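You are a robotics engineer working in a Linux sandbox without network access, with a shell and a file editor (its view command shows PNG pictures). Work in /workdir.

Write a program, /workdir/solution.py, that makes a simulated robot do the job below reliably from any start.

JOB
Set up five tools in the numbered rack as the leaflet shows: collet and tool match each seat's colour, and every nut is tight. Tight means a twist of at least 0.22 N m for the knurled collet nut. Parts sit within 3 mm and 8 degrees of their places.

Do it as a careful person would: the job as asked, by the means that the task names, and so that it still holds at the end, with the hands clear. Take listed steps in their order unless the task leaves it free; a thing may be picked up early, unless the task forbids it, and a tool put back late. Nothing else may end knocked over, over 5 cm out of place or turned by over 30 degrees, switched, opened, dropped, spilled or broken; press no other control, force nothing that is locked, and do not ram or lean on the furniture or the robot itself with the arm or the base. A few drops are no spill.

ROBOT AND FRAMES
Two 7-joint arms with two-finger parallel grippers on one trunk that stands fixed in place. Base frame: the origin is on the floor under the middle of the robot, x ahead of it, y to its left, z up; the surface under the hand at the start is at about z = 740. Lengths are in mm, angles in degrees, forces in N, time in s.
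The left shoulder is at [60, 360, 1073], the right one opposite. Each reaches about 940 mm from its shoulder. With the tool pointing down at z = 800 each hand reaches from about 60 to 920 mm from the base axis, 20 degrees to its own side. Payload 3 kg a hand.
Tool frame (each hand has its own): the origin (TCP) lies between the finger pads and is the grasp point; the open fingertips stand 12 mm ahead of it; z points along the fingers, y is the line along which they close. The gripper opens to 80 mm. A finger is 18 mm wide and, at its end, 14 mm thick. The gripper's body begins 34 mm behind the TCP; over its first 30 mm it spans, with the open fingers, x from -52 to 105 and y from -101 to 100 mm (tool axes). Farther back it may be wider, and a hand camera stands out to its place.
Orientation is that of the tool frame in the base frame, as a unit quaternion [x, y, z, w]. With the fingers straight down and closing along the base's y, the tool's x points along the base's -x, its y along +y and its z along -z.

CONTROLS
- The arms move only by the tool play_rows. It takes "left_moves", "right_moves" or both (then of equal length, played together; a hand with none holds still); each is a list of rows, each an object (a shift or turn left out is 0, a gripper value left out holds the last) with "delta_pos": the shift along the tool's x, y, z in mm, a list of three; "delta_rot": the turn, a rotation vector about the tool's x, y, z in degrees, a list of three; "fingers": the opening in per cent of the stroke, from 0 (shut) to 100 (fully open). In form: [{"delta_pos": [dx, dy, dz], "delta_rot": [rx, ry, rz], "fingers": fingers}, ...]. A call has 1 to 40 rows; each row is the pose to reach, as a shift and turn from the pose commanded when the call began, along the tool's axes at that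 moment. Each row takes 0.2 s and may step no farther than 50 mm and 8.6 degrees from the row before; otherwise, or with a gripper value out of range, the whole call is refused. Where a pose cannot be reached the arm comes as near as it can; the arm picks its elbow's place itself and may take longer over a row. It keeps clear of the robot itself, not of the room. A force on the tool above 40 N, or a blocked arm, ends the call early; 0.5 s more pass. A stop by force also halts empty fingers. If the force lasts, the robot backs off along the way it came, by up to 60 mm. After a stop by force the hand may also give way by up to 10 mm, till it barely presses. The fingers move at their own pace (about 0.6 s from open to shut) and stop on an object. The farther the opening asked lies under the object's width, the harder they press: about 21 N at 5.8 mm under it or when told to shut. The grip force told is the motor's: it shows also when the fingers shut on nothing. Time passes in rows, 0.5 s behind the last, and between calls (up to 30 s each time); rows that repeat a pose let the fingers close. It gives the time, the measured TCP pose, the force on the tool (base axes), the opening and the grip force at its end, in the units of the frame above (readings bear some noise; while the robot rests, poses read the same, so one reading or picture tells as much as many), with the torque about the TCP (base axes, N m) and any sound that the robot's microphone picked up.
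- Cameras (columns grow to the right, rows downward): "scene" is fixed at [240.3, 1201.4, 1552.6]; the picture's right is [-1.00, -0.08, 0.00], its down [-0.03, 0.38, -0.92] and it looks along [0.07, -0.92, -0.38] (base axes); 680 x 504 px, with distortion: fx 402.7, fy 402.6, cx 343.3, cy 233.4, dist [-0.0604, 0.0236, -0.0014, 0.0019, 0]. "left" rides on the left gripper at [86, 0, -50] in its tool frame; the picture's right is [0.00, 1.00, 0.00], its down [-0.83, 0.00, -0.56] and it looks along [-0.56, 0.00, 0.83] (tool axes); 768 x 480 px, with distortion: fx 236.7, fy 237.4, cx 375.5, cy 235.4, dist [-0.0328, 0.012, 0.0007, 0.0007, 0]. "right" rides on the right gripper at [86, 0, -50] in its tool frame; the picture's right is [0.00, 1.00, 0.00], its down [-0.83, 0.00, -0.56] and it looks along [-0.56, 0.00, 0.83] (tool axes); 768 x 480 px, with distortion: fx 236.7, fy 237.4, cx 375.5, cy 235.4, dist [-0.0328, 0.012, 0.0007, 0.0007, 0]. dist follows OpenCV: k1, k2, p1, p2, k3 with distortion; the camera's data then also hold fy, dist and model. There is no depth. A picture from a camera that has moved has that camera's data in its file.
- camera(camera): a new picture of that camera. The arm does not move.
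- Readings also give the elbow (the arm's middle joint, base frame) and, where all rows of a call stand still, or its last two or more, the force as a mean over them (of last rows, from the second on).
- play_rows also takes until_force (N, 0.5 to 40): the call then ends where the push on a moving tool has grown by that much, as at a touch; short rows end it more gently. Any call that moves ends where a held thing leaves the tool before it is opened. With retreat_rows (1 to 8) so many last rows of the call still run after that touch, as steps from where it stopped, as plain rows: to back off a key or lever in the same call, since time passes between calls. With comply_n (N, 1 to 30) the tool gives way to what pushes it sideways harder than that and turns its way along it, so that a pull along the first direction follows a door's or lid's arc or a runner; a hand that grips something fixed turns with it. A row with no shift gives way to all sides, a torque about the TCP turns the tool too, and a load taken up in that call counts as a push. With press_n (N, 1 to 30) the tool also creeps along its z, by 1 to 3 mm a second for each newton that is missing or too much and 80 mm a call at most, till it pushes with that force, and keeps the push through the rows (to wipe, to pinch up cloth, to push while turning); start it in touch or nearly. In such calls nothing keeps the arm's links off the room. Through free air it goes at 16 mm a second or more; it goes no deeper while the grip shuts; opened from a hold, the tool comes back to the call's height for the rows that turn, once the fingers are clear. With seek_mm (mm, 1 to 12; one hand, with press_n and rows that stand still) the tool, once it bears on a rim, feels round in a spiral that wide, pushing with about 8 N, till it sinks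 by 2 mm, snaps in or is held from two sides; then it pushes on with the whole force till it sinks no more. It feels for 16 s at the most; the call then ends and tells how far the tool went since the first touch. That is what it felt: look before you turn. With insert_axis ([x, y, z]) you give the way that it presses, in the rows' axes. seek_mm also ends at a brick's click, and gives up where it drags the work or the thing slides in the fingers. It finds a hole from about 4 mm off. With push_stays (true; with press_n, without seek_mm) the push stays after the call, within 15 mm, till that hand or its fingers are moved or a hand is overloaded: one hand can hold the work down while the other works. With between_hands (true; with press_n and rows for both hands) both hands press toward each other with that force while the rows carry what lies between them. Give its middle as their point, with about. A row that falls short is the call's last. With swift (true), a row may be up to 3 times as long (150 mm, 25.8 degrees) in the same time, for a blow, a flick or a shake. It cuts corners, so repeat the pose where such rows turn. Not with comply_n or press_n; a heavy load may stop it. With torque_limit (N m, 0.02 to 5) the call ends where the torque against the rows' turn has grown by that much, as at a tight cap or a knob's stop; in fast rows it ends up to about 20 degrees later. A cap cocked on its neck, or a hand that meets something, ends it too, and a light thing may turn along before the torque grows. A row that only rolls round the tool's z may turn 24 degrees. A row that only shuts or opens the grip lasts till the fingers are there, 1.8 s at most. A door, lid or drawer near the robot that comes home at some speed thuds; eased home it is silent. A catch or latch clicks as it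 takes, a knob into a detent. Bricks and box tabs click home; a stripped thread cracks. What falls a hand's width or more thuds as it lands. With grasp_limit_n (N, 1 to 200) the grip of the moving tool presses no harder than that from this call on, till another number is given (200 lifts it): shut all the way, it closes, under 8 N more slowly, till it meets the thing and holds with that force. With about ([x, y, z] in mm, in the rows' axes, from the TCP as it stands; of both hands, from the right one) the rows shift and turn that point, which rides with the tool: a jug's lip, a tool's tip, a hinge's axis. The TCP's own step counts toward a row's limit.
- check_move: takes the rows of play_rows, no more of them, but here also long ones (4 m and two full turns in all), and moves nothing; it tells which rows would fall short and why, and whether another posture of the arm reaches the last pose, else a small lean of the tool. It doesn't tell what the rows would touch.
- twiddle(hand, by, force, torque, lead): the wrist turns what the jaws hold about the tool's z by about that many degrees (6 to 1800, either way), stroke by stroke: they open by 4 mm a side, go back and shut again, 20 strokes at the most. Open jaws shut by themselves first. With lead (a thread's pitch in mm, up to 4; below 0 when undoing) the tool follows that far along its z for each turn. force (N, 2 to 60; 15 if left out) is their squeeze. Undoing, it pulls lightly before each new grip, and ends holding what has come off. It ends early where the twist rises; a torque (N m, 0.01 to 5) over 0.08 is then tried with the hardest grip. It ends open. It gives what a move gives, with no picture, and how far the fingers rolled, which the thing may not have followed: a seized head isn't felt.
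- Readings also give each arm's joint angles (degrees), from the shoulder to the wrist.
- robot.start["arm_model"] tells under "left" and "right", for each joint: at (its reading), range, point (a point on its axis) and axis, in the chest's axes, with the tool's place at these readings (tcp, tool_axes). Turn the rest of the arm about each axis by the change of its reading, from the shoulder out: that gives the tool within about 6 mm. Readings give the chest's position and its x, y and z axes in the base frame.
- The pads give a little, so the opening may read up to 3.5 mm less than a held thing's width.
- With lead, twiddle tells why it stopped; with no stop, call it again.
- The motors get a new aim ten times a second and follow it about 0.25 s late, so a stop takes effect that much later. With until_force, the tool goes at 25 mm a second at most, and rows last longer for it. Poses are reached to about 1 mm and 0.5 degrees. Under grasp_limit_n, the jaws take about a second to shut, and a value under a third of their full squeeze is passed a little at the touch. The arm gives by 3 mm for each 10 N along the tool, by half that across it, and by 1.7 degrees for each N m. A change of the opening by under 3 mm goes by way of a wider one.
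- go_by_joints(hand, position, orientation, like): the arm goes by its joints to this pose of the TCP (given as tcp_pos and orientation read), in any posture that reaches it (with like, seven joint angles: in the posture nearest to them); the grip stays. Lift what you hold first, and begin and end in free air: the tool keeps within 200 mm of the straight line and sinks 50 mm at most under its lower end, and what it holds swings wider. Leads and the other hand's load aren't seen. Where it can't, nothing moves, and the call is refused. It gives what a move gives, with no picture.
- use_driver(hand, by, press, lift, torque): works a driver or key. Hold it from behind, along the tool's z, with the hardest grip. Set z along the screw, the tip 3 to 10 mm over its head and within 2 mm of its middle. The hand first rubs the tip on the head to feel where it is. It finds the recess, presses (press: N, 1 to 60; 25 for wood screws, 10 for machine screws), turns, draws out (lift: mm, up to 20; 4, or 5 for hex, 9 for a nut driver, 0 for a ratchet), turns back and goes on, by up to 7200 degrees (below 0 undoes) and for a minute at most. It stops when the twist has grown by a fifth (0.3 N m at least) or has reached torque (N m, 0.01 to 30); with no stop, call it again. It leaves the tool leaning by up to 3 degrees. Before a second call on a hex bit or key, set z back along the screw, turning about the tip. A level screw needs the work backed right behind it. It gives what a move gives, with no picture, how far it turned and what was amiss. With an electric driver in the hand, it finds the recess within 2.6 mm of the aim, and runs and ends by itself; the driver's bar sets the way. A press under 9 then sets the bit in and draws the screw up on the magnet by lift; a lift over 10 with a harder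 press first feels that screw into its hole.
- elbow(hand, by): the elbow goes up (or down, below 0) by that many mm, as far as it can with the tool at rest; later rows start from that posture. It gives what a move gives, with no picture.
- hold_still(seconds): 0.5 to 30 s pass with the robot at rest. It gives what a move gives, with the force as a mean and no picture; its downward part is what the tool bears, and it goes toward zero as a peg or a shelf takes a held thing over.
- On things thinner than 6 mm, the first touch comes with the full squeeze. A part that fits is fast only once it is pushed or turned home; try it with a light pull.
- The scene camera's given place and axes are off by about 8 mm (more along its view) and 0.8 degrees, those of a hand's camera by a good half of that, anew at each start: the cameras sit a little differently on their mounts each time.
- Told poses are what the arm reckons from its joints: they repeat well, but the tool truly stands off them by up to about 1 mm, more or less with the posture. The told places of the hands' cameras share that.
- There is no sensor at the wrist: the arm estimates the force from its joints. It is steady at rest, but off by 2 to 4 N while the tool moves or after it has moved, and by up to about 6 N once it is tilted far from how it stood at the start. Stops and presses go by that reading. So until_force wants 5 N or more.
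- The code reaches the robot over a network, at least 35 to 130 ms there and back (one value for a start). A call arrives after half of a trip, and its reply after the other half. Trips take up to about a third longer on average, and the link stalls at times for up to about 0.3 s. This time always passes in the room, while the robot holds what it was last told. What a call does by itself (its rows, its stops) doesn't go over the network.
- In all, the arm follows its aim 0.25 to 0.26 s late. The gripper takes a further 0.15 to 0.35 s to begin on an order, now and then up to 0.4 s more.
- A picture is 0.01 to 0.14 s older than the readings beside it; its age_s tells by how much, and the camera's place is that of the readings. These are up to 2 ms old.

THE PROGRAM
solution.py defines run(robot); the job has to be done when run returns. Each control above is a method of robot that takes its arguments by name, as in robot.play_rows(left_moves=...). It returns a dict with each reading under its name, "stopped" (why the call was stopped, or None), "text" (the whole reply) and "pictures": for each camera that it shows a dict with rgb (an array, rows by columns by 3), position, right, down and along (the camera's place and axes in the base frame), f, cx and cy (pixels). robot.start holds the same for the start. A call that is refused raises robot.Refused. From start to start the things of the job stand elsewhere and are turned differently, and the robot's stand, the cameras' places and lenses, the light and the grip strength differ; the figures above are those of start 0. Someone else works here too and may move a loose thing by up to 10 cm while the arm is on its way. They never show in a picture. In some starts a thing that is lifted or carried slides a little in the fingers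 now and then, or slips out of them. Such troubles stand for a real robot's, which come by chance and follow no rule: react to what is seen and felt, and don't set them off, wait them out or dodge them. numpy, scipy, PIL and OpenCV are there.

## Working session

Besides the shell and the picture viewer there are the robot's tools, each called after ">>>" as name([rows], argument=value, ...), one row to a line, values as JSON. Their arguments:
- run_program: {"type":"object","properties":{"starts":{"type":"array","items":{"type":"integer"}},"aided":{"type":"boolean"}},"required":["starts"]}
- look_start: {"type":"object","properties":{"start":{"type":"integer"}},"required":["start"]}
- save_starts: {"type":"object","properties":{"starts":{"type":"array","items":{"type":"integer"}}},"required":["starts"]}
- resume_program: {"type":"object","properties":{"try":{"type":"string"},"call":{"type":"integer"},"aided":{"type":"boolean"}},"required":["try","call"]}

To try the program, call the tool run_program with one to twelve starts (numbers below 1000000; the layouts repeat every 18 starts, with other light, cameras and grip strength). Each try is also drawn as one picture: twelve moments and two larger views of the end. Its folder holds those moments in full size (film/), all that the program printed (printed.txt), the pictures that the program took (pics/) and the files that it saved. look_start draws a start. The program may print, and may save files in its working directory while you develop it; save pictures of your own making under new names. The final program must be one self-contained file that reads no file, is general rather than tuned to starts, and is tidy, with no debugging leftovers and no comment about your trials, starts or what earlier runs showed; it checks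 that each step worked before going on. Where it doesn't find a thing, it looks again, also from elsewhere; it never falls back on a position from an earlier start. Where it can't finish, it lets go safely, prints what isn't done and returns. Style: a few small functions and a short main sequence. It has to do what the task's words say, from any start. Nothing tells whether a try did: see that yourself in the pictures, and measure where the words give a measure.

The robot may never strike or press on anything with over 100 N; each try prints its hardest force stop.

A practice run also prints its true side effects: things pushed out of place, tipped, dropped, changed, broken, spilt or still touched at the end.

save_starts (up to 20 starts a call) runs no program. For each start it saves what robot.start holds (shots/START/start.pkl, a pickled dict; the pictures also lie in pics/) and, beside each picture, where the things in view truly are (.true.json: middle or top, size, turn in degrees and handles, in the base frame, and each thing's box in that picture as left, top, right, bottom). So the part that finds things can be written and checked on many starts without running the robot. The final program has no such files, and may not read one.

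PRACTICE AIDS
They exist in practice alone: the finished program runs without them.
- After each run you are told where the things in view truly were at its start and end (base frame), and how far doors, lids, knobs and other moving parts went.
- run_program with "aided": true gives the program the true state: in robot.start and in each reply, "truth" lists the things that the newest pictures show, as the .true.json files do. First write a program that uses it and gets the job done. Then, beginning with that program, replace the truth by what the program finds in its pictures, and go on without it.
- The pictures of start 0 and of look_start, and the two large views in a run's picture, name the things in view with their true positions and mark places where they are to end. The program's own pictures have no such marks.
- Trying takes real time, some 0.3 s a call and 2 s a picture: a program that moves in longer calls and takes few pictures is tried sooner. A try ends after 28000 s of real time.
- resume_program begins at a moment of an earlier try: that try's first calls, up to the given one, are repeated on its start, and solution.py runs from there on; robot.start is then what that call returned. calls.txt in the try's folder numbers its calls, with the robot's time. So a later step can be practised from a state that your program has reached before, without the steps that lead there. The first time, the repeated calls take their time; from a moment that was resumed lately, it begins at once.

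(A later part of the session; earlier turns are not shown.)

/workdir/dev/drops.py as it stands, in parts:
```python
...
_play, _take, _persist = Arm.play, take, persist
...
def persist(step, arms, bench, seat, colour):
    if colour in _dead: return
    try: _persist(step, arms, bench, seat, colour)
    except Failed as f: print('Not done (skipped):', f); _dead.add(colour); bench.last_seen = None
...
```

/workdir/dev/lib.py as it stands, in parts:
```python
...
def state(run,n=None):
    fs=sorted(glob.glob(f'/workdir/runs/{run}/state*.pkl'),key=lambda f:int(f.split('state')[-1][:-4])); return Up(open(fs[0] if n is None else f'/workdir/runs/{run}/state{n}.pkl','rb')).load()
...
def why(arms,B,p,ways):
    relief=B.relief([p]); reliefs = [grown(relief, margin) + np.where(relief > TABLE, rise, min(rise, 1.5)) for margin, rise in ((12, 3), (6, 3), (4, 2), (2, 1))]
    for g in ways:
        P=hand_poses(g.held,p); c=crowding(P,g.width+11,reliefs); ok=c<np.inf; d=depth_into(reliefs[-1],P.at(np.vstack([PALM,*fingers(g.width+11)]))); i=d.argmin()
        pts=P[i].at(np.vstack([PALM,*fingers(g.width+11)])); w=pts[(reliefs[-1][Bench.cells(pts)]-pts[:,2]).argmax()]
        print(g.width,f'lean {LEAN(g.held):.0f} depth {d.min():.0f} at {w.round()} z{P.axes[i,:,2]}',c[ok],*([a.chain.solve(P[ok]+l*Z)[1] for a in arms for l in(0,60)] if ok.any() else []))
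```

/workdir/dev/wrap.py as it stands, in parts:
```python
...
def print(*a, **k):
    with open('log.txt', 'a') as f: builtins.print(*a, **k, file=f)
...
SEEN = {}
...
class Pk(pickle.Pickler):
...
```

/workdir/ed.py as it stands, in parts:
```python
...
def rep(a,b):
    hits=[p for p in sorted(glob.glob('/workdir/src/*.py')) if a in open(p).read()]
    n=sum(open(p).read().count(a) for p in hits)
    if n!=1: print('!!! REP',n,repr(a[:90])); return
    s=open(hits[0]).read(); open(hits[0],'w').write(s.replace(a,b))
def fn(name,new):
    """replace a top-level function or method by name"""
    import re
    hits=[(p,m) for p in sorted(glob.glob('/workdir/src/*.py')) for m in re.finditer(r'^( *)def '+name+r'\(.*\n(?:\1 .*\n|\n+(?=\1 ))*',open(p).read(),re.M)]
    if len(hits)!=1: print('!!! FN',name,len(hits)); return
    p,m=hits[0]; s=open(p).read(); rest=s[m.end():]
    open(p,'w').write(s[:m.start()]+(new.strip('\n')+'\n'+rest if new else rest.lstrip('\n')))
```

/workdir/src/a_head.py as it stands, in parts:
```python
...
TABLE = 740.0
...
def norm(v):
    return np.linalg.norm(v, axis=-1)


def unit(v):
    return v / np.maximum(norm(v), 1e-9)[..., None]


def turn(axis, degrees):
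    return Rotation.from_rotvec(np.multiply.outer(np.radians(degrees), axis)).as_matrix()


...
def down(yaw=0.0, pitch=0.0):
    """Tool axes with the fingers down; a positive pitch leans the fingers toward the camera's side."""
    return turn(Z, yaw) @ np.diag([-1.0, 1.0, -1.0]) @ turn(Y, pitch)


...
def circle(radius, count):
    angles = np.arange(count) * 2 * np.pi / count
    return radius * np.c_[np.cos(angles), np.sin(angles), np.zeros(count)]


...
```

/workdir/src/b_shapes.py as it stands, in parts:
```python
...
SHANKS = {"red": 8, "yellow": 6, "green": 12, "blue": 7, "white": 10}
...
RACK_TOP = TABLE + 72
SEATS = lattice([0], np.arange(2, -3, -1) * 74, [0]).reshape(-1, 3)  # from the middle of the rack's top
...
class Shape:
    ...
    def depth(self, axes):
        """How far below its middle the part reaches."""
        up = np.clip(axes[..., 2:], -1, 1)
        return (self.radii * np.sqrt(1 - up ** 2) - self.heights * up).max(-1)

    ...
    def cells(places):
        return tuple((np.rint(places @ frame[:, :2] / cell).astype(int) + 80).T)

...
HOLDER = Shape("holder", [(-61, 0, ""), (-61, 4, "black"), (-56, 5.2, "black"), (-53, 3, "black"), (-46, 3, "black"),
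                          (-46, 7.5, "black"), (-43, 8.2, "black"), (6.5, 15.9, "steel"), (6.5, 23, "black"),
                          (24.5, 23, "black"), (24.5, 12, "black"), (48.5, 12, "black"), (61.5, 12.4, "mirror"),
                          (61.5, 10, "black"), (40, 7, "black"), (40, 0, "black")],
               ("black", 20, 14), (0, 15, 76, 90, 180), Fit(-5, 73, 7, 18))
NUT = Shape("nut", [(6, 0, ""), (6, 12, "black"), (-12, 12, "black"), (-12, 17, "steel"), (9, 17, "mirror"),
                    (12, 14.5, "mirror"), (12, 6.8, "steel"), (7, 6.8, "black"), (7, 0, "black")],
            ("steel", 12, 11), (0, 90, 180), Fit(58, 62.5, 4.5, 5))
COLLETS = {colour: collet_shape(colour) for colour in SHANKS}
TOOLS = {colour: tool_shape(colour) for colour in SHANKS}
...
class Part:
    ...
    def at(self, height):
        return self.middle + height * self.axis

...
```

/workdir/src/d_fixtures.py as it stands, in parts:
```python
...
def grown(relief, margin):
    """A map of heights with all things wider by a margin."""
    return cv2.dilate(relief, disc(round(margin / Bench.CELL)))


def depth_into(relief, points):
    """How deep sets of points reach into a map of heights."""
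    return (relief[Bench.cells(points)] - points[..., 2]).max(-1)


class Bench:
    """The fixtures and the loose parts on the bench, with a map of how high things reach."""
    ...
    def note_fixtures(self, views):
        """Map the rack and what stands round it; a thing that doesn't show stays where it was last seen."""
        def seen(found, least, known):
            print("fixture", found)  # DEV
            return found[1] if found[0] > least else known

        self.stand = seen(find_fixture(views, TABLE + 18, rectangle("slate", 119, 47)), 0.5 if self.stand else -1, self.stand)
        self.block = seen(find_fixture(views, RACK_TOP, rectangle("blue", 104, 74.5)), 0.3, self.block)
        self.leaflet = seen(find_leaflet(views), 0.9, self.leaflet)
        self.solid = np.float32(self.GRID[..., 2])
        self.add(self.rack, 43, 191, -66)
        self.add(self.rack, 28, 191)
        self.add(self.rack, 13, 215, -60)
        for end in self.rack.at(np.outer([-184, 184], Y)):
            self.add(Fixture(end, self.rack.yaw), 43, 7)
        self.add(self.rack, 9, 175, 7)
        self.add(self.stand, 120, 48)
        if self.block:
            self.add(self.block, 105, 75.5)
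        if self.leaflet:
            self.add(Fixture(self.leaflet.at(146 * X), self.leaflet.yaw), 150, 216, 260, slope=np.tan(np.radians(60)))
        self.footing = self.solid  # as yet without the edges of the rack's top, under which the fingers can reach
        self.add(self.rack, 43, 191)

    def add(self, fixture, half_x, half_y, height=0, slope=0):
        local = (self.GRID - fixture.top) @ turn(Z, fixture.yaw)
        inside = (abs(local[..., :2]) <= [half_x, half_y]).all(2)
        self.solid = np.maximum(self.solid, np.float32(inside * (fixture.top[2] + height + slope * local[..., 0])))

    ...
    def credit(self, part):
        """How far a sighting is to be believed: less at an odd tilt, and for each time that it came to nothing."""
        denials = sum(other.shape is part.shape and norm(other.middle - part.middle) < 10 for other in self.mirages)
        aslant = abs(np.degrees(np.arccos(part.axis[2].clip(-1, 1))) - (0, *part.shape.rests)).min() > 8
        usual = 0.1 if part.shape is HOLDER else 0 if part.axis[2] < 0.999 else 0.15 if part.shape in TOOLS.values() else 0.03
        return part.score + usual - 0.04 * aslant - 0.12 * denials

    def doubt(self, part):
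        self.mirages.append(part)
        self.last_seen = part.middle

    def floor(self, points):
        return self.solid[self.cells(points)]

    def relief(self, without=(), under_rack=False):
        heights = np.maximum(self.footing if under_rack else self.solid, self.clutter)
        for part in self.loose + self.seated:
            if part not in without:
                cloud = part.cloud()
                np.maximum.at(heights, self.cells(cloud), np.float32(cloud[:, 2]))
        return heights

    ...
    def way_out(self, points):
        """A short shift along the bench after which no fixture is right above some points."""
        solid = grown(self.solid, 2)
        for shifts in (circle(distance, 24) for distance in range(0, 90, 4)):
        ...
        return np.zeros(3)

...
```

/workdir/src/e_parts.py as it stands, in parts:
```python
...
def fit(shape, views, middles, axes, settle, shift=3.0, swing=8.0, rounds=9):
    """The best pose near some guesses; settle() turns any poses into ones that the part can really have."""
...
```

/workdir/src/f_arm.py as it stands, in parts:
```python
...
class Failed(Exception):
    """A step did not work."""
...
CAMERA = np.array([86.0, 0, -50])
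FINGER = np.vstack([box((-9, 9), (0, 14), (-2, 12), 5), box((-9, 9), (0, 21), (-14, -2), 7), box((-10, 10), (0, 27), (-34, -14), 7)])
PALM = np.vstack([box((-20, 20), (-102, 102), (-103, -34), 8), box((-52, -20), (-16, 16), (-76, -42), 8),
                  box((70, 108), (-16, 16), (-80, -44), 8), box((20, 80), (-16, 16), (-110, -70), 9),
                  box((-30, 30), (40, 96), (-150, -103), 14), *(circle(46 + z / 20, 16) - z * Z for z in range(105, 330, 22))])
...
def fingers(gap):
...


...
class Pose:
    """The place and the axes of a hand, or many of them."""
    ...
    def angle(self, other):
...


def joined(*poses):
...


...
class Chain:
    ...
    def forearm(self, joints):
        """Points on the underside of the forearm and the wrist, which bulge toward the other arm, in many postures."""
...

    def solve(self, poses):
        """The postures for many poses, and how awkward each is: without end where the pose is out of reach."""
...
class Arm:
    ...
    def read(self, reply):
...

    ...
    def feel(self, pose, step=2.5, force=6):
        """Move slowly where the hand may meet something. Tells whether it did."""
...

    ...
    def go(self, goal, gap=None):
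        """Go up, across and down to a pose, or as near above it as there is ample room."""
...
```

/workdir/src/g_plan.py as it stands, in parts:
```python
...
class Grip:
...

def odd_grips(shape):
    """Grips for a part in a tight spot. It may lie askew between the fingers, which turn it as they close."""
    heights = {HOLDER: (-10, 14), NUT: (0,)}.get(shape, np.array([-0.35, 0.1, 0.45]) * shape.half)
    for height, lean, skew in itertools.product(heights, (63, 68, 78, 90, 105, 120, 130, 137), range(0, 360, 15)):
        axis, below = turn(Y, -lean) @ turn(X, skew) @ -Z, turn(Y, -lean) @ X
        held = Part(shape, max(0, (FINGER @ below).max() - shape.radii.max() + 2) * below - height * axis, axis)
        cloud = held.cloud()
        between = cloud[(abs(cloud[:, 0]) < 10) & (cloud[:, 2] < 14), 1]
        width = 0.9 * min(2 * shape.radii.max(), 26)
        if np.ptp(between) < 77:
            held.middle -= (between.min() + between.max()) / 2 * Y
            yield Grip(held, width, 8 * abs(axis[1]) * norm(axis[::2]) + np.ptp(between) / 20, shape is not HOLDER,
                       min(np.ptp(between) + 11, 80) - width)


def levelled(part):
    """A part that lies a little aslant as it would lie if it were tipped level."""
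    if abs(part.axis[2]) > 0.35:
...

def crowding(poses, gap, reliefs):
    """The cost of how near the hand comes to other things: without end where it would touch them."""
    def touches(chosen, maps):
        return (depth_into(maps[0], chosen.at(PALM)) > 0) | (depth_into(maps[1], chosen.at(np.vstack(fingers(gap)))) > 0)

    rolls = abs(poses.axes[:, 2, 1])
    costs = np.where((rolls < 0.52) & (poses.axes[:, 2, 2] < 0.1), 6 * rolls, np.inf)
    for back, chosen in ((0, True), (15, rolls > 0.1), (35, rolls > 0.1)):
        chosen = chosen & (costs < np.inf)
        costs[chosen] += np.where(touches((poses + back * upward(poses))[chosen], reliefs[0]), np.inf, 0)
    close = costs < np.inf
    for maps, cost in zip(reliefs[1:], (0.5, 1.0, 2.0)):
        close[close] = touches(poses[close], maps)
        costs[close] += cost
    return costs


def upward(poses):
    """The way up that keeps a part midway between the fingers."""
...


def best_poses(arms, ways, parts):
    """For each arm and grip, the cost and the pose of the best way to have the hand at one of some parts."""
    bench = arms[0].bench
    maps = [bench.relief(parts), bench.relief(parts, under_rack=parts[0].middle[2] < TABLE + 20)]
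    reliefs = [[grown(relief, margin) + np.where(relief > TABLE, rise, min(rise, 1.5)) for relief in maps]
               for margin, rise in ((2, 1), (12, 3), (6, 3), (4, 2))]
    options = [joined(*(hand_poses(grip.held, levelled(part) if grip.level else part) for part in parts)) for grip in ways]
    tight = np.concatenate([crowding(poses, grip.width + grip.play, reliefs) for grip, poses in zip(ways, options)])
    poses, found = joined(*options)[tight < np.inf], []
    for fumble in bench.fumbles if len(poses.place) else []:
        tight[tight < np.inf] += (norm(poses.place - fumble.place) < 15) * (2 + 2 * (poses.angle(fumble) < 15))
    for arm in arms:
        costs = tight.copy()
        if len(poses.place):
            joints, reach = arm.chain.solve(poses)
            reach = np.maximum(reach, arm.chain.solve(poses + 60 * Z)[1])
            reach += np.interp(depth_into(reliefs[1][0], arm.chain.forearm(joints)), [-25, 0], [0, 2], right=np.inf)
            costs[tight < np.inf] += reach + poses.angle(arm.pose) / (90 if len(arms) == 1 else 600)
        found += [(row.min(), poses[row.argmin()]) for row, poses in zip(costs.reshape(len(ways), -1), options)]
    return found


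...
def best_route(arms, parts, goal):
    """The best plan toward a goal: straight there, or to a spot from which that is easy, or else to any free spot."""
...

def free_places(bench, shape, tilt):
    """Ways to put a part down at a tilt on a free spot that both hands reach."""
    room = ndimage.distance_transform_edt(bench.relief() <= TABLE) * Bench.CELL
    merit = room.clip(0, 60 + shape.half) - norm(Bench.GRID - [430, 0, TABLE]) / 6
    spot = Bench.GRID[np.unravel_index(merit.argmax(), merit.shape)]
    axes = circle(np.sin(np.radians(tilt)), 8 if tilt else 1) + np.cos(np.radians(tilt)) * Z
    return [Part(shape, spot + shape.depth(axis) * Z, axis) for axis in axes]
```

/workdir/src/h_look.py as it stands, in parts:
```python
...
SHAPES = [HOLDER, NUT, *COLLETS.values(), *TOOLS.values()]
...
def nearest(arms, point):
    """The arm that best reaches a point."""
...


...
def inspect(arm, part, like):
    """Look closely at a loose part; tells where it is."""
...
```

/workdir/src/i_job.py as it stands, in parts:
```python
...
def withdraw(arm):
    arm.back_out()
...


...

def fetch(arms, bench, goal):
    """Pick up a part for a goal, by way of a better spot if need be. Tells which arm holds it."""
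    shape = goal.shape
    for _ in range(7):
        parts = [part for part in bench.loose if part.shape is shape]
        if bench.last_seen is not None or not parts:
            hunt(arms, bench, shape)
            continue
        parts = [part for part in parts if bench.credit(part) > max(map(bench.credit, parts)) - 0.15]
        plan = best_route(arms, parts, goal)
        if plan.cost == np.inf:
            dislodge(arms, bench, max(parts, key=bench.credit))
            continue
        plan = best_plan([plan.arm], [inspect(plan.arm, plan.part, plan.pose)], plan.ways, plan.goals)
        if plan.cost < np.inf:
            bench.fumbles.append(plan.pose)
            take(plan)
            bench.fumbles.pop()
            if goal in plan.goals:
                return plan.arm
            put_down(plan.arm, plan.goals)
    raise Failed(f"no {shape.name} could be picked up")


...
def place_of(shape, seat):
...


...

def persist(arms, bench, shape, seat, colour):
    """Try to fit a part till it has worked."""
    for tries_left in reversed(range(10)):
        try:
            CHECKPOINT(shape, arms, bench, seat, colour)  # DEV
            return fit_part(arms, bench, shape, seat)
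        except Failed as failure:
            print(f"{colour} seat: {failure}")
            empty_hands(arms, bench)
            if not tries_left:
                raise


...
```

```bash
cd /workdir; cat dev/wrap.py; echo -------; cat dev/drops.py; echo -------; cat dev/lib.py; echo ------; cat dev/t1.py; echo -----; cat dev/t_det.py; echo ----; cat ep.py sm.sh seg.sh ed.py; ls dev
```

```text
import pickle, time, traceback, glob
import builtins
def print(*a, **k):
    with open('log.txt', 'a') as f: builtins.print(*a, **k, file=f)
np.set_printoptions(suppress=True, precision=2, linewidth=220)
def LEAN(h): return np.degrees(np.arctan2(h.axis[0], -h.axis[2]))
def TRUE(arm, part):
    words = part.shape.name.split()
    c = [t for t in arm.robot.truth or [] if words[0] in t['name'] and (len(words) == 1 or ('collet' in t['name']) == (words[1] == 'collet'))]
    if not c: return ''
    t = min(c, key=lambda t: norm(np.array(t['centre']) - part.middle)); e = part.middle - t['centre']
    return f"| err {e.round(1)} tilt {t.get('tilt')}" if norm(e) < 60 else '| far'
SEEN = {}
class Proxy:
    def __init__(s, robot, n=0): s.r, s.n, s.start, s.Refused, s.truth, s.t = robot, n, robot.start, robot.Refused, None, 0
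    def __getattr__(s, name):
        def call(**kw):
            s.n += 1; r = getattr(s.r, name)(**kw); s.t = r.get('t', s.t)
            if name == 'camera': s.truth = r.get('truth'); SEEN.update({t['name'] + (str(np.round(np.array(t['centre']) / 9)) if t['name'].split()[-1] in ('nut', 'holder') else ''): t for t in s.truth or []}); print(f'[{s.n}]', end=' ')
            else: s.last = r
            x = {k: str(v)[:90] for k, v in r.items() if k not in ('t', 'text', 'pictures', 'truth', 'chest position', 'chest axes', 'taken', 'head pan, tilt', 'stops so far', 'hardest press of base, trunk or arm so far') and not k.startswith(('left_', 'right_', 'stopped in')) and 'joints allow' not in k and v is not None}
            if (x and not ('torque_limit' in kw)) or name == 'go_by_joints': print(f'  !! [{s.n}] {name}', x)
            return r
        return call
class Pk(pickle.Pickler):
    def persistent_id(s, o):
        if isinstance(o, Shape): return 'S' + o.name
        if isinstance(o, Proxy): return 'R'
        if isinstance(o, type) and globals().get(o.__name__) is o: return 'C' + o.__name__
def CHECKPOINT(step, arms, bench, seat, colour):
    SEEN.clear(); r = arms[0].robot; print(f'\n== {step.__name__} {colour} call {r.n} t {r.t:.0f} real {time.time() - T0:.0f}')
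    with open(f'state{r.n}.pkl', 'wb') as f: Pk(f).dump((step.__name__, arms, bench, colour))
real_run = run
def run(robot):
    global T0, survey, persist
    T0 = time.time(); r = Proxy(robot)
    try:
        if 'arm_model' in robot.start and not RESUME: return real_run(r)
        class Up(pickle.Unpickler):
            def persistent_load(s, i): return r if i == 'R' else globals()[i[1:]] if i[0] == 'C' else next(x for x in SHAPES if x.name == i[1:])
        r.n = RESUME[1]; name, arms, bench, colour = Up(open(f'/workdir/runs/{RESUME[0]}/state{r.n}.pkl', 'rb')).load()
        bench.__dict__.setdefault('fumbles', []); [a.__dict__.setdefault('eye', CAMERA) for a in arms]
        todo = [(s, seat, c) for s in (fit_holder, fit_collet, fit_tool, fit_nut) for seat, c in reversed(list(zip(bench.rack.at(SEATS), SHANKS)))]
        k = [(s.__name__, c) for s, _, c in todo].index((name, colour))
        if 'EXPERIMENT' in globals(): return EXPERIMENT(arms, bench, todo[k:])
        for s, seat, c in todo[k:k + RESUME[2]]: persist(s, arms, bench, seat, c)
    except Exception: print(traceback.format_exc()[-1500:])
    finally: print(f'end t {r.t:.0f} real {time.time() - T0:.0f} cpu {time.process_time():.0f}')
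-------

# ---- practice only: open the fingers on the way, to exercise the recovery
_rng = None; _dropped = {}; _plan = {}
_play, _take, _persist = Arm.play, take, persist
def take(plan):
    global _rng
    _rng = _rng or np.random.default_rng(int(abs(plan.arm.mount[0]) * 1e6))
    sh = plan.part.shape; key = (sh.name, plan.arm.bench.lacks(sh))
    p = P_HOLDER if sh is HOLDER else 0.1 if key in _dropped else P_SMALL
    _plan.clear()
    if _rng.random() < p: _plan.update(key=key, rows=int(_rng.integers(4, 26)))
    return _take(plan)
def play(self, rows, aim, **limits):
    if self.held and _plan and 'delta_pos' in rows[0]:
        if limits and self.pose.place[2] > 860: _plan.clear()
        elif len(rows) <= _plan['rows']: _plan['rows'] -= len(rows)
        else:
            k = _plan['rows']; _dropped[_plan['key']] = 1; _plan.clear()
            rows = (rows + [rows[-1]] * 3)[:k + 3][:40]; rows = [dict(r, fingers=min((self.gap + 6) / 0.8, 100)) if i >= k else r for i, r in enumerate(rows)]
            self.read(self.robot.play_rows(**{f"{self.side}_moves": rows})); self.aim = self.pose
            print('DROP', self.held.shape.name, self.pose.place); self.lose()
    return _play(self, rows, aim, **limits)
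Arm.play = play
_dead = set()
def persist(step, arms, bench, seat, colour):
    if colour in _dead: return
    try: _persist(step, arms, bench, seat, colour)
    except Failed as f: print('Not done (skipped):', f); _dead.add(colour); bench.last_seen = None
_note = note_parts
def note_parts(bench, views, shapes, area, fallen):
    _note(bench, views, shapes, area, fallen)
    if fallen:
        w = shapes[0].name.split()
        print('   TRUTH', [(np.round(t['centre']).astype(int).tolist(), t.get('tilt'), t.get('yaw')) for t in SEEN.values() if w[0] in t['name'] and (len(w) == 1 or ('collet' in t['name']) == (w[1] == 'collet')) and t['centre'][2] not in (807, 870)])
    SEEN.clear()
-------
import glob,sys,time
sys.path.insert(0,'/workdir/dev')
from data import *
for _f in sorted(glob.glob('/workdir/src/*.py')): exec(compile(open(_f).read(),_f,'exec'))
np.set_printoptions(suppress=True,precision=2,linewidth=200)
def cal(s): return pickle.load(open(f'/workdir/dev/cal/{s}.pkl','rb'))
def sviews(s):
    S=old_survey(s); c=cal(s); return [View(p,*c[side][:2]) for side in S for p in S[side]]
def tpart(t):
    n=t['name'].split(); sh=HOLDER if 'holder' in n else NUT if 'nut' in n else COLLETS[n[0]] if 'collet' in n else TOOLS[n[0]]
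    return Part(sh,np.array(t['centre']),turn(Z,t['yaw'])@turn(Y,t['tilt'])@Z)
def overlay(v,p,size=240,mm=None,dots=True):
    mm=mm or norm(p.shape.cloud).max()*1.6; c=v.pixels(p.middle); r=np.abs(v.pixels(p.middle+mm*v.axes.T[:2])-c).max(); k=size/2/r
    im=cv2.warpAffine(np.exp(v.log),np.array([[k,0,size/2-k*c[0]],[0,k,size/2-k*c[1]]]),(size,size),flags=cv2.INTER_CUBIC); im=np.uint8(np.clip(im,0,1)**.8*255)
    s=v.eye-p.middle; e=p.shape.sketches[2][int(round(np.degrees(np.arccos(np.clip(unit(s)@p.axis,-1,1)))/6))]
    if dots:
      for u in (v.pixels(p.middle+e@frames(p.axis,s))-c)*k+size/2: cv2.circle(im,(int(round(u[0])),int(round(u[1]))),1,(0,255,255),-1)
    cv2.putText(im,f'{likeness(p.shape,[v],p.middle[None],p.axis[None])[0]:.2f}',(2,14),0,.5,(255,0,255),1); return im
import re
class Up(pickle.Unpickler):
    def persistent_load(s,i): return None if i=='R' else globals()[i[1:]] if i[0]=='C' else next(x for x in SHAPES if x.name==i[1:])
def state(run,n=None):
    fs=sorted(glob.glob(f'/workdir/runs/{run}/state*.pkl'),key=lambda f:int(f.split('state')[-1][:-4])); return Up(open(fs[0] if n is None else f'/workdir/runs/{run}/state{n}.pkl','rb')).load()
def armat(run,n,gap):
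    f=picfile(run,n); pic=load(f); arm=state(run)[1]['right' in f]; s0=load(f'/workdir/runs/{run}/pics/000_{arm.side}.png')
    C=np.array([pic[a] for a in('right','down','along')]).T; C0=np.array([s0[a] for a in('right','down','along')]).T; T=arm.chain.tool
    R=C@C0.T@T.axes; arm.pose=Pose(pic['position']-R@((s0['position']-T.place)@T.axes),R); arm.gap=gap; pic["gripper"]=[arm.pose.at(p) for p in (np.array([[20,0,-30]]),*fingers(gap))]; arm.picture=lambda:pic; return arm
def holds(run,kind):
    f=f'/workdir/runs/{run}/'; txt=open(f+'log.txt' if glob.glob(f+'log.txt') else f+'printed.txt').read()
    for m in re.finditer(r'hold (\w+ ?\w*?) \d.*gap ([\d.]+) .*tilt (\d+)',txt):
        if kind in m[1]: yield re.findall(r'(?<!! )\[(\d+)\] ',txt[:m.start()])[-1],next(s for s in SHAPES if s.name==m[1]),float(m[2]),int(m[3])
def LEAN(h): return np.degrees(np.arctan2(h.axis[0], -h.axis[2]))
def TRUE(*a): return ''
def rviews(run,upto=None,first=0):
    _,arms,bench,_=state(run); upto=upto or min(int(f.split('state')[-1][:-4]) for f in glob.glob(f'/workdir/runs/{run}/state*.pkl'))
    cams=[n for l in open(f'/workdir/runs/{run}/calls.txt') if l.strip().endswith('camera') and first<=(n:=int(l.split()[0]))<=upto]
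    return [View(load(f),a.mount,a.gain) for n in cams for f in [picfile(run,n)] for a in [arms['right' in f]]],arms,bench
def why(arms,B,p,ways):
    relief=B.relief([p]); reliefs = [grown(relief, margin) + np.where(relief > TABLE, rise, min(rise, 1.5)) for margin, rise in ((12, 3), (6, 3), (4, 2), (2, 1))]
    for g in ways:
        P=hand_poses(g.held,p); c=crowding(P,g.width+11,reliefs); ok=c<np.inf; d=depth_into(reliefs[-1],P.at(np.vstack([PALM,*fingers(g.width+11)]))); i=d.argmin()
        pts=P[i].at(np.vstack([PALM,*fingers(g.width+11)])); w=pts[(reliefs[-1][Bench.cells(pts)]-pts[:,2]).argmax()]
        print(g.width,f'lean {LEAN(g.held):.0f} depth {d.min():.0f} at {w.round()} z{P.axes[i,:,2]}',c[ok],*([a.chain.solve(P[ok]+l*Z)[1] for a in arms for l in(0,60)] if ok.any() else []))
------
exec(open('/workdir/dev/lib.py').read())
vs,_,_=rviews('026_start54')
_,arms,B,_=state('026_start54',301); B.block=B.leaflet=None; B.note_fixtures(vs); p=[p for p in B.loose if p.shape is COLLETS['blue']][0]; B.loose.remove(p)
def test(p):
    B.loose.append(p); t=time.time(); g=place_of(p.shape,B.rack.at(SEATS)[3]+3*Z); P=best_route(arms,[p],g); B.loose.remove(p)
    print(p.shape.name,p.middle,p.axis,f'{time.time()-t:.1f}s cost {P.cost:.1f} skew {P.grip.held.axis[1]:.2f} gap {P.grip.width+P.grip.play:.0f}',P.pose.axes[2],P.arm.side,'direct' if g in P.goals else P.goals[0].axis[2].round(1))
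test(p)
rng=np.random.default_rng(1)
for sh in (COLLETS['blue'],NUT,TOOLS['blue']):
    for yaw in (90,0,45,200):
        ax=turn(Z,yaw)@X; q=Part(sh,np.array([0,rng.uniform(0,250),TABLE+sh.depth(ax)]),ax); q.middle[0]=587-q.cloud()[:,0].max(); test(q)
    if sh.half<20:
        for ax in (Z,-Z):
            for x in (587-sh.radii.max(),500): test(Part(sh,np.array([x,rng.uniform(0,250),TABLE+sh.half]),ax))
    test(Part(sh,np.array([450,200,TABLE+sh.radii.max()]),X))
    test(Part(sh,np.array([450,200,TABLE+sh.radii.max()]),-X))
-----
from lib import *
import builtins
import lib; lib.print=lambda *a,**k:0
for s in map(int,sys.argv[1:]):
    V=sviews(s); T=[tpart(t) for t in truth(s)]; t0=time.time(); r=cal(s)['left'][2]; B=Bench(); B.note_fixtures(V,r); t1=time.time()
    o=f'{s}: '+' '.join(f'{B.info[i]:.2f}{(B.info[i+1].top-r.top*(i<4))[:2].round()}{B.info[i+1].yaw:.1f}' for i in(0,2,4))
    note_parts(B,V,SHAPES,B.area(),False)
    o+=str([(p.shape.name,p.middle[:2]) for p in T if not any(f.shape is p.shape and norm(p.middle-f.middle)<8 for f in B.loose)])
    B.note_clutter(V); print(o,f'{t1-t0:.0f}s {time.time()-t1:.0f}s',flush=True)
    pickle.dump((B.solid,B.clutter,[(p.shape.name,p.middle,p.axis) for p in B.loose]),open(f'cal/b{s}.pkl','wb'))
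----
#!/usr/bin/env python
# one line per step that had trouble
import sys,re,itertools
for d in sys.argv[1:]:
    t=open(d+'/log.txt').read(); print('##',d,*re.findall(r'end t.*|All five.*',t))
    segs=re.split(r'\n== ',t)[1:]
    for key,g in itertools.groupby(segs,lambda s:' '.join(s.split()[:2])):
        g=list(g); s='\n'.join(g); ev=[]
        for m in re.finditer(r'seat: (.*)|(leant)|(Not done)|(Error)',s):
            e=m[1] or m[0].upper()
            for k,v in {'slipped':'slip','no hand':'nohand','where it was':'gone','get hold':'miss','met something':'met','go in':'notin','in its place':'absent','too high':'high','tight':'loose','be put there':'cantput','picked up':'nopick','reach':'reach','stopped in':'STOP','not on its':'nonut','not in its seat':'noholder','keys':'keys','look':'nolook'}.items():
                if k in e: e=v; break
            ev.append(e)
        if ev: print(f'{key[4:]} {g[0].split()[3]}:',' '.join(k+(f'*{n}' if (n:=len(list(x)))>1 else '') for k,x in itertools.groupby(ev)))
#!/bin/bash
# summary of failures per run
for d in "$@"; do echo "## $d"; awk '/^== /{c=$2" "$5} /seat: |leant|Not done|All five|Error|^end t/{sub(/^(\[[0-9]*\] )*/,""); sub(/Still to.*/,""); sub(/; the commanded.*/,""); print c": "$0}' $d/log.txt | cut -c1-150; done
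#!/bin/bash
# seg.sh run fromcall tocall
./lg.sh runs/$1/log.txt | awk -v a=$2 -v b=$3 'BEGIN{p=(a==0)} /^== /{p=($5>=a && $5<b)} p && NF' | sed -E 's/ tilt 0$//' | cut -c1-${4:-150}
import glob
def rep(a,b):
    hits=[p for p in sorted(glob.glob('/workdir/src/*.py')) if a in open(p).read()]
    n=sum(open(p).read().count(a) for p in hits)
    if n!=1: print('!!! REP',n,repr(a[:90])); return
    s=open(hits[0]).read(); open(hits[0],'w').write(s.replace(a,b))
def fn(name,new):
    """replace a top-level function or method by name"""
    import re
    hits=[(p,m) for p in sorted(glob.glob('/workdir/src/*.py')) for m in re.finditer(r'^( *)def '+name+r'\(.*\n(?:\1 .*\n|\n+(?=\1 ))*',open(p).read(),re.M)]
    if len(hits)!=1: print('!!! FN',name,len(hits)); return
    p,m=hits[0]; s=open(p).read(); rest=s[m.end():]
    open(p,'w').write(s[:m.start()]+(new.strip('\n')+'\n'+rest if new else rest.lstrip('\n')))
ba.py
base0.py
cal
cal_test.py
data.py
drops.py
e1.py
e10.py
e11.py
e12.py
e2.py
e3.py
e4.py
e5.py
e6.py
e7.py
e8.py
e9.py
fix0_left.npy
fix0_right.npy
kin0.py
lib.py
t1.py
t2.py
t3.py
t4.py
t5.py
t6.py
t7.py
t_cal.py
t_det.py
t_fp.py
t_hold.py
t_mem.py
t_ov.py
t_ov2.py
t_plan.py
t_rel.py
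vis0.py
wrap.py
x1.py
```

```bash
cd /workdir; ls runs | tail -30; du -sh runs; df -h . | tail -1; free -m
```

```text
019_start18
019_start21
019_start29
020_start18
020_start21
020_start26
021_start21
022_start26
023_start26
024_start26
025_start36
025_start42
025_start46
025_start48
025_start49
025_start52
026_start54
026_start55
026_start60
026_start64
026_start67
026_start70
027_start56
027_start57
027_start58
027_start59
027_start61
027_start62
027_start63
027_start65
6.3G	runs
/dev/vda        252G  7.9G   74G  10% /
               total        used        free      shared  buff/cache   available
Mem:            3984         372        3620          13         230        3612
Swap:              0           0           0
```

```bash
cd /workdir; cat > /tmp/e.py <<'EOF'
from ed import *
rep('''    bench = arms[0].bench
    maps = [bench.relief(parts), bench.relief(parts, under_rack=parts[0].middle[2] < TABLE + 20)]
    reliefs = [[grown(relief, margin) + np.where(relief > TABLE, rise, min(rise, 1.5)) for relief in maps]
               for margin, rise in ((2, 1), (12, 3), (6, 3), (4, 2))]
''','''    bench, reliefs = arms[0].bench, surroundings(arms[0].bench, parts)
''')
rep('''def crowding(poses, gap, reliefs):
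    """The cost of how near the hand comes to other things: without end where it would touch them."""
    def touches(chosen, maps):
        return (depth_into(maps[0], chosen.at(PALM)) > 0) | (depth_into(maps[1], chosen.at(np.vstack(fingers(gap)))) > 0)

''','''def surroundings(bench, parts):
    """Maps of what is round some parts, one for the palm and one for the fingers: with the least margin, then with wider ones."""
    maps = [bench.relief(parts), bench.relief(parts, under_rack=parts[0].middle[2] < TABLE + 22)]
    return [[grown(relief, margin) + np.where(relief > TABLE, rise, min(rise, 1.5)) for relief in maps]
            for margin, rise in ((2, 1), (12, 3), (6, 3), (4, 2))]


def intrusion(poses, gap, maps):
    return np.maximum(depth_into(maps[0], poses.at(PALM)), depth_into(maps[1], poses.at(np.vstack(fingers(gap)))))


def crowding(poses, gap, reliefs):
    """The cost of how near the hand comes to other things: without end where it would touch them."""
''')
rep("np.where(touches((poses + back * upward(poses))[chosen], reliefs[0]), np.inf, 0)","np.where(intrusion((poses + back * upward(poses))[chosen], gap, reliefs[0]) > 0, np.inf, 0)")
rep("close[close] = touches(poses[close], maps)","close[close] = intrusion(poses[close], gap, maps) > 0")
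rep('''            joints, reach = arm.chain.solve(poses)
            reach = np.maximum(reach, arm.chain.solve(poses + 60 * Z)[1])
            reach += np.interp(depth_into(reliefs[1][0], arm.chain.forearm(joints)), [-25, 0], [0, 2], right=np.inf)
            costs[tight < np.inf] += reach + poses.angle(arm.pose) / (90 if len(arms) == 1 else 600)
''','''            costs[tight < np.inf] += strain(arm, poses, reliefs) + poses.angle(arm.pose) / (90 if len(arms) == 1 else 600)
''')
rep('''def best_poses(arms, ways, parts):''','''def strain(arm, poses, reliefs):
    """The cost of how awkward poses are for an arm and of how near its forearm comes to other things."""
    joints, costs = arm.chain.solve(poses)
    nearness = np.interp(depth_into(reliefs[1][0], arm.chain.forearm(joints)), [-25, 0], [0, 2], right=np.inf)
    return np.maximum(costs, arm.chain.solve(poses + 60 * Z)[1]) + nearness


def best_poses(arms, ways, parts):''')
rep('''def free_places(bench, shape, tilt):''','''def roomier(bench, part, relief):
    """The shifts along the bench that would give a part more room, and what each is worth."""
    blocked, core = bench.relief([part]) > part.middle[2], part.core()[0]
    room = (ndimage.distance_transform_edt(~blocked) - ndimage.distance_transform_edt(blocked)) * Bench.CELL
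    for shifts in circle(1, 36)[:, None] * np.arange(0, 161, 5)[:, None]:
        free = np.cumprod(depth_into(relief, core + shifts[:, None]) <= max(depth_into(relief, core), 0))
        falls = bench.floor(part.middle + 1.2 * shifts) < part.middle[2] - 40
        worth = room[Bench.cells(part.middle + shifts)].clip(None, 45) - norm(shifts) / 12 - 30 * falls
        worth = (worth - worth[0]) * free
        if worth.max() > 3:
            yield shifts[worth.argmax()], worth.max()


def pushes(arms, part):
    """The ways for shut fingers to push a part to where there is more room: cost, arm, first pose and shift."""
    reliefs, cloud = surroundings(arms[0].bench, [part]), part.cloud() - part.middle
    axes = np.array([down(yaw, pitch) for yaw in range(0, 360, 15) for pitch in (-25, 0, 25, 45)])
    tips = axes @ (TIP * Z) - 9 * axes[..., 0] * np.sign(axes[:, 2:, 0].round(2))
    for shift, worth in roomier(arms[0].bench, part, reliefs[0][1]):
        way, aside = unit(shift), unit(np.cross(Z, shift))
        rear = part.middle + ((cloud[abs(cloud @ aside) < 20] @ way).min() - 19) * way + (cloud[:, 2].min() + 2) * Z
        poses = joined(*(Pose(rear + offset * aside - tips, axes) for offset in (0, -4, 4, -8, 8)))
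        lifts = np.max([intrusion(poses + done * shift, 0, reliefs[0]) for done in np.linspace(0, 1, 7)], 0).clip(0)
        if (low := lifts < 0.8 * np.ptp(cloud[:, 2]) - 2).any():
            poses, costs = (poses + lifts[:, None] * Z)[low], (lifts / 4 + np.repeat([0, 1, 1, 3, 3], len(axes)))[low] - worth / 6
            for arm in arms:
                total = costs + strain(arm, poses, reliefs) + 3 * abs(poses.axes[..., 1] @ way * (poses.axes[..., 1] @ aside))
                yield total.min(), arm, poses[total.argmin()], shift


def free_places(bench, shape, tilt):''')
rep('''def fetch(arms, bench, goal):''','''def dislodge(arms, bench, part):
    """Push a part that the fingers can't get round to where there is more room."""
    arm = nearest(arms, part.middle)
    part = inspect(arm, part, arm.pose)
    cost, arm, pose, shift = min(pushes(arms, part), key=lambda push: push[0], default=4 * [np.inf])
    print(f"dislodge {part.shape.name} {cost} credit {bench.credit(part):.2f}", *([arm.side, pose.place, pose.axes[:, 1], pose.axes[:, 2], shift] if cost < np.inf else []))  # DEV
    if cost == np.inf or bench.credit(part) < 0.5:
        bench.doubt(part)
        raise Failed(f"the fingers can't get at the {part.shape.name}")
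    arm.go(pose + 40 * Z, gap=1)
    arm.feel(joined(*(pose + bench.way_out(pose.at(np.vstack(fingers(0)))) + rise * Z for rise in (40, 0)), pose), 4, 8)
    arm.feel(arm.aim + shift, 4, 15)
    bench.last_seen = part.middle + shift
    withdraw(arm)


def fetch(arms, bench, goal):''')
fn('odd_grips','''
def odd_grips(shape):
    """Grips for a part in a tight spot. It may lie askew between the fingers, which turn it as they close."""
    radius, slender = shape.radii.max(), shape.half > 20
    heights = {HOLDER: (-10, 14), NUT: (0,)}.get(shape, np.array([-0.35, 0.1, 0.45]) * shape.half)
    leans = [(lean, 2) for lean in (63, 68, 78, 90, 105, 120, 130, 137)] + [(lean, 0.7 * radius) for lean in (80, 90, 100)]
    for height, (lean, above), skew in itertools.product(heights, leans, range(0, 360, 15)):
        axis, below = turn(Y, -lean) @ turn(X, skew) @ -Z, turn(Y, -lean) @ X
        held = Part(shape, max(0, (FINGER @ below).max() - radius + above) * below - height * axis, axis)
        cloud, endwise = held.cloud(), abs(axis[1]) > 0.99
        between = cloud[(abs(cloud[:, 0]) < 10) & (cloud[:, 2] < 14), 1]
        width = 2 * shape.half if endwise else 0.9 * min(2 * radius, 26)
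        if np.ptp(between) < 77 and (endwise or not slender or abs(axis[1]) < 0.8):
            held.middle -= (between.min() + between.max()) / 2 * Y
            yield Grip(held, width, 8 * abs(axis[1]) * norm(axis[::2]) + np.ptp(between) / 20 + above / 3, shape is not HOLDER,
                       min(np.ptp(between) + 11, 80) - width)
''')
rep("self.add(self.rack, 43, 191, -66)","self.add(self.rack, 43, 191, -68)")
EOF
python /tmp/e.py 2>&1 || PYTHONPATH=. python /tmp/e.py
python - <<'EOF'
s=open('/workdir/dev/wrap.py').read()
s=s.replace("""def CHECKPOINT(step, arms, bench, seat, colour):
    SEEN.clear(); r = arms[0].robot; print(f'\\n== {step.__name__} {colour} call {r.n} t {r.t:.0f} real {time.time() - T0:.0f}')
    with open(f'state{r.n}.pkl', 'wb') as f: Pk(f).dump((step.__name__, arms, bench, colour))""",
"""def KIND(shape): return 'fit_' + shape.name.split()[-1]
T_MAX = 3600
def CHECKPOINT(shape, arms, bench, seat, colour):
    SEEN.clear(); r = arms[0].robot; print(f'\\n== {KIND(shape)} {colour} call {r.n} t {r.t:.0f} real {time.time() - T0:.0f}')
    with open(f'state{r.n}.pkl', 'wb') as f: Pk(f).dump((KIND(shape), arms, bench, colour))
    if r.t > T_MAX: raise SystemError('time cap')""")
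s=s.replace("""        bench.__dict__.setdefault('fumbles', []); [a.__dict__.setdefault('eye', CAMERA) for a in arms]
        todo = [(s, seat, c) for s in (fit_holder, fit_collet, fit_tool, fit_nut) for seat, c in reversed(list(zip(bench.rack.at(SEATS), SHANKS)))]
        k = [(s.__name__, c) for s, _, c in todo].index((name, colour))""",
"""        [a.__dict__.setdefault('wariness', 0) for a in arms]
        todo = [(s[c], seat, c) for s in (dict.fromkeys(SHANKS, HOLDER), COLLETS, TOOLS, dict.fromkeys(SHANKS, NUT)) for seat, c in reversed(list(zip(bench.rack.at(SEATS), SHANKS)))]
        k = [(KIND(s), c) for s, _, c in todo].index((name, colour))""")
s=s.replace("persist(s, arms, bench, seat, c)","persist(arms, bench, s, seat, c)")
open('/workdir/dev/wrap.py','w').write(s)
s=open('/workdir/dev/drops.py').read()
s=s.replace("def persist(step, arms, bench, seat, colour)","def persist(arms, bench, shape, seat, colour)").replace("_persist(step, arms, bench, seat, colour)","_persist(arms, bench, shape, seat, colour)")
open('/workdir/dev/drops.py','w').write(s)
s=open('/workdir/dev/lib.py').read()
s=s.replace("np.exp(v.log)","np.exp((np.float32(v.tones)-200)/50)")
s=s[:s.index('def why(')]
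open('/workdir/dev/lib.py','w').write(s)
EOF
./build.sh dev; cat drp.py; cat dev/data.py; cat lg.sh
```

```text
1633 solution.py
#!/usr/bin/env python
# where did each lost part end up, and what was seen
import sys,re
for d in sys.argv[2:]:
    t=open(d+'/log.txt').read()
    for m in re.finditer(r'(?:DROP [a-z ]+(\[.*\])\n(?:.*!!.*\n)*)?\w+ seat: the ([a-z ]+) (?:slipped out|is not in its place)',t):
        if sys.argv[1] not in m[2]: continue
        r=t[m.end():]; c=re.search(r'call (\d+)',r); k=re.search(r'parts((?:.*\n)*?)   TRUTH (.*)',r)
        if not k: continue
        seen=re.findall(r'(\[.*\] \[.*\] [\d.]+)',k[1]); f=lambda s:re.sub(r'(\d\d)\.\d*',r'\1',re.sub(r' +',' ',s))
        tr=[x for x in eval(k[2]) if x[1] or len(eval(k[2]))==1]
        if 'nut' in m[2]: seen=[s for s in seen if '[0. 0. 1.]' not in s]
        print(d[-2:],c[1],m[2][:9],f(m[1] or 'real'),'->',str(tr).replace(',',''),'seen',*map(f,seen))
import glob,json,cv2,pickle,numpy as np
def load(png):
    j=json.load(open(png[:-4]+'.json')); j['rgb']=cv2.imread(png)[...,::-1].copy(); return j
def old_survey(s):
    d=glob.glob(f'/workdir/runs/01[67]_start{s}')[0]
    return {side:[load(p) for p in sorted(glob.glob(f'{d}/pics/*_{side}.png'))] for side in('left','right')}
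def truth(s):
    th={}
    for c in ['scene','right','left']:
        for t in json.load(open(f'/workdir/shots/{s%18}/pics/000_{c}.true.json'))['things']: th[(t['name'],tuple(t['centre']))]=t
    return list(th.values())
def save(n,im):
    if im.dtype!=np.uint8: im=np.clip(im*255.,0,255).astype(np.uint8)
    cv2.imwrite('/workdir/v/'+n+'.png',im[...,::-1] if im.ndim==3 else im)
def grid(ims,cols):
    ims=list(ims)+[np.zeros_like(ims[0])]*(-len(ims)%cols)
    return np.vstack([np.hstack(ims[i:i+cols]) for i in range(0,len(ims),cols)])
def picfile(run,n):
    cams=[int(l.split()[0]) for l in open(f'/workdir/runs/{run}/calls.txt') if l.strip().endswith('camera')]
    fs=sorted((f for f in glob.glob(f'/workdir/runs/{run}/pics/*.png') if '/000_' not in f),key=lambda f:int(f.split('/')[-1].split('_')[0]))
    return fs[cams.index(int(n))-len(cams)]
#!/bin/bash
sed -e 's/np.float64//g; s/ q \[.*\]//; s/  */ /g; s/\[ /[/g; s/ \]/]/g; s/\[0\. 0\. 1\.\] //; s/the force on the tool changed by.*/F/' "$@" | grep -v "!!.*: F$" | cut -c1-200
```

```bash
cd /workdir; grep -h "^== " runs/027_start57/log.txt | awk '{print $2,$3,$5}' | uniq -w 14 | tr '\n' ';'; cat > dev/t8.py <<'EOF'
exec(open('/workdir/dev/lib.py').read())
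import builtins
P_=builtins.print; print=lambda *a,**k:0
run,n,name,seed,N=sys.argv[1],int(sys.argv[2]),sys.argv[3],int(sys.argv[4]),int(sys.argv[5])
_,arms,B,col=state(run,n); sh=next(s for s in SHAPES if s.name==name)
for a in arms: a.wariness=0
own=[p for p in B.loose if p.shape is sh]
if own: B.loose.remove(own[0])
rng=np.random.default_rng(seed); seat=B.rack.at(SEATS)[list(SHANKS).index(col)]; g=place_of(sh,seat).above(sh.fit.rest or 10)
foot=B.relief(under_rack=True); full=B.relief()
def sample_pose():
    while True:
        top=rng.random()<0.3; lev=RACK_TOP if top else TABLE
        m=B.rack.at(np.array([rng.uniform(-35,35),rng.uniform(-185,185),0])) if top else B.rack.at(np.array([rng.uniform(-90,200),rng.uniform(-350,260),0]))
        t=rng.choice(sh.rests,p=[.1,.8,.1] if len(sh.rests)==3 else None); ax=turn(Z,rng.uniform(0,360))@turn(Y,t)@Z
        p=Part(sh,np.r_[m[:2],lev+sh.depth(ax)],ax); R=full if top else foot
        if not top and foot[Bench.cells(p.middle)]==744: p.middle[2]+=4
        if depth_into(R,p.cloud())<=0.5 and depth_into(grown(B.footing if not top else R,12),p.cloud())>6: return p
for i in range(N):
    p=sample_pose(); o=f'{((p.middle-B.rack.top)).round()} {p.axis.round(1)}'; t=time.time()
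    for k in range(3):
        B.loose.append(p); P=best_route(arms,[p],g)
        if P.cost<np.inf: o+=f' | cost {P.cost:.1f} skew {P.grip.held.axis[1]:.2f} '+('direct' if g in P.goals else 'relay'); B.loose.remove(p); break
        t1=time.time(); c,arm,pose,shift=min(pushes(arms,p),key=lambda x:x[0],default=4*[np.inf]); B.loose.remove(p)
        if c==np.inf: o+=' | STUCK'; break
        o+=f' | push {c:.1f} {shift.round()} z{pose.axes[:,2].round(1)} h{pose.place[2]-p.middle[2]:.0f} ({time.time()-t1:.0f}s)'; p=replace(p,middle=p.middle+shift)
        p.middle[2]=(B.floor(p.middle) if p.middle[2]>800 else foot[Bench.cells(p.middle)])+sh.depth(p.axis)
    P_(o,f'{time.time()-t:.0f}s',flush=True)
EOF

```

```text
fit_holder white 54;fit_holder blue 83;fit_holder green 128;fit_holder yellow 213;fit_holder red 259;fit_collet white 392;fit_collet blue 500;fit_collet green 603;fit_collet yellow 968;fit_collet red 988;fit_tool white 1208;fit_tool blue 1228;fit_tool yellow 1760;fit_nut white 2075;
```

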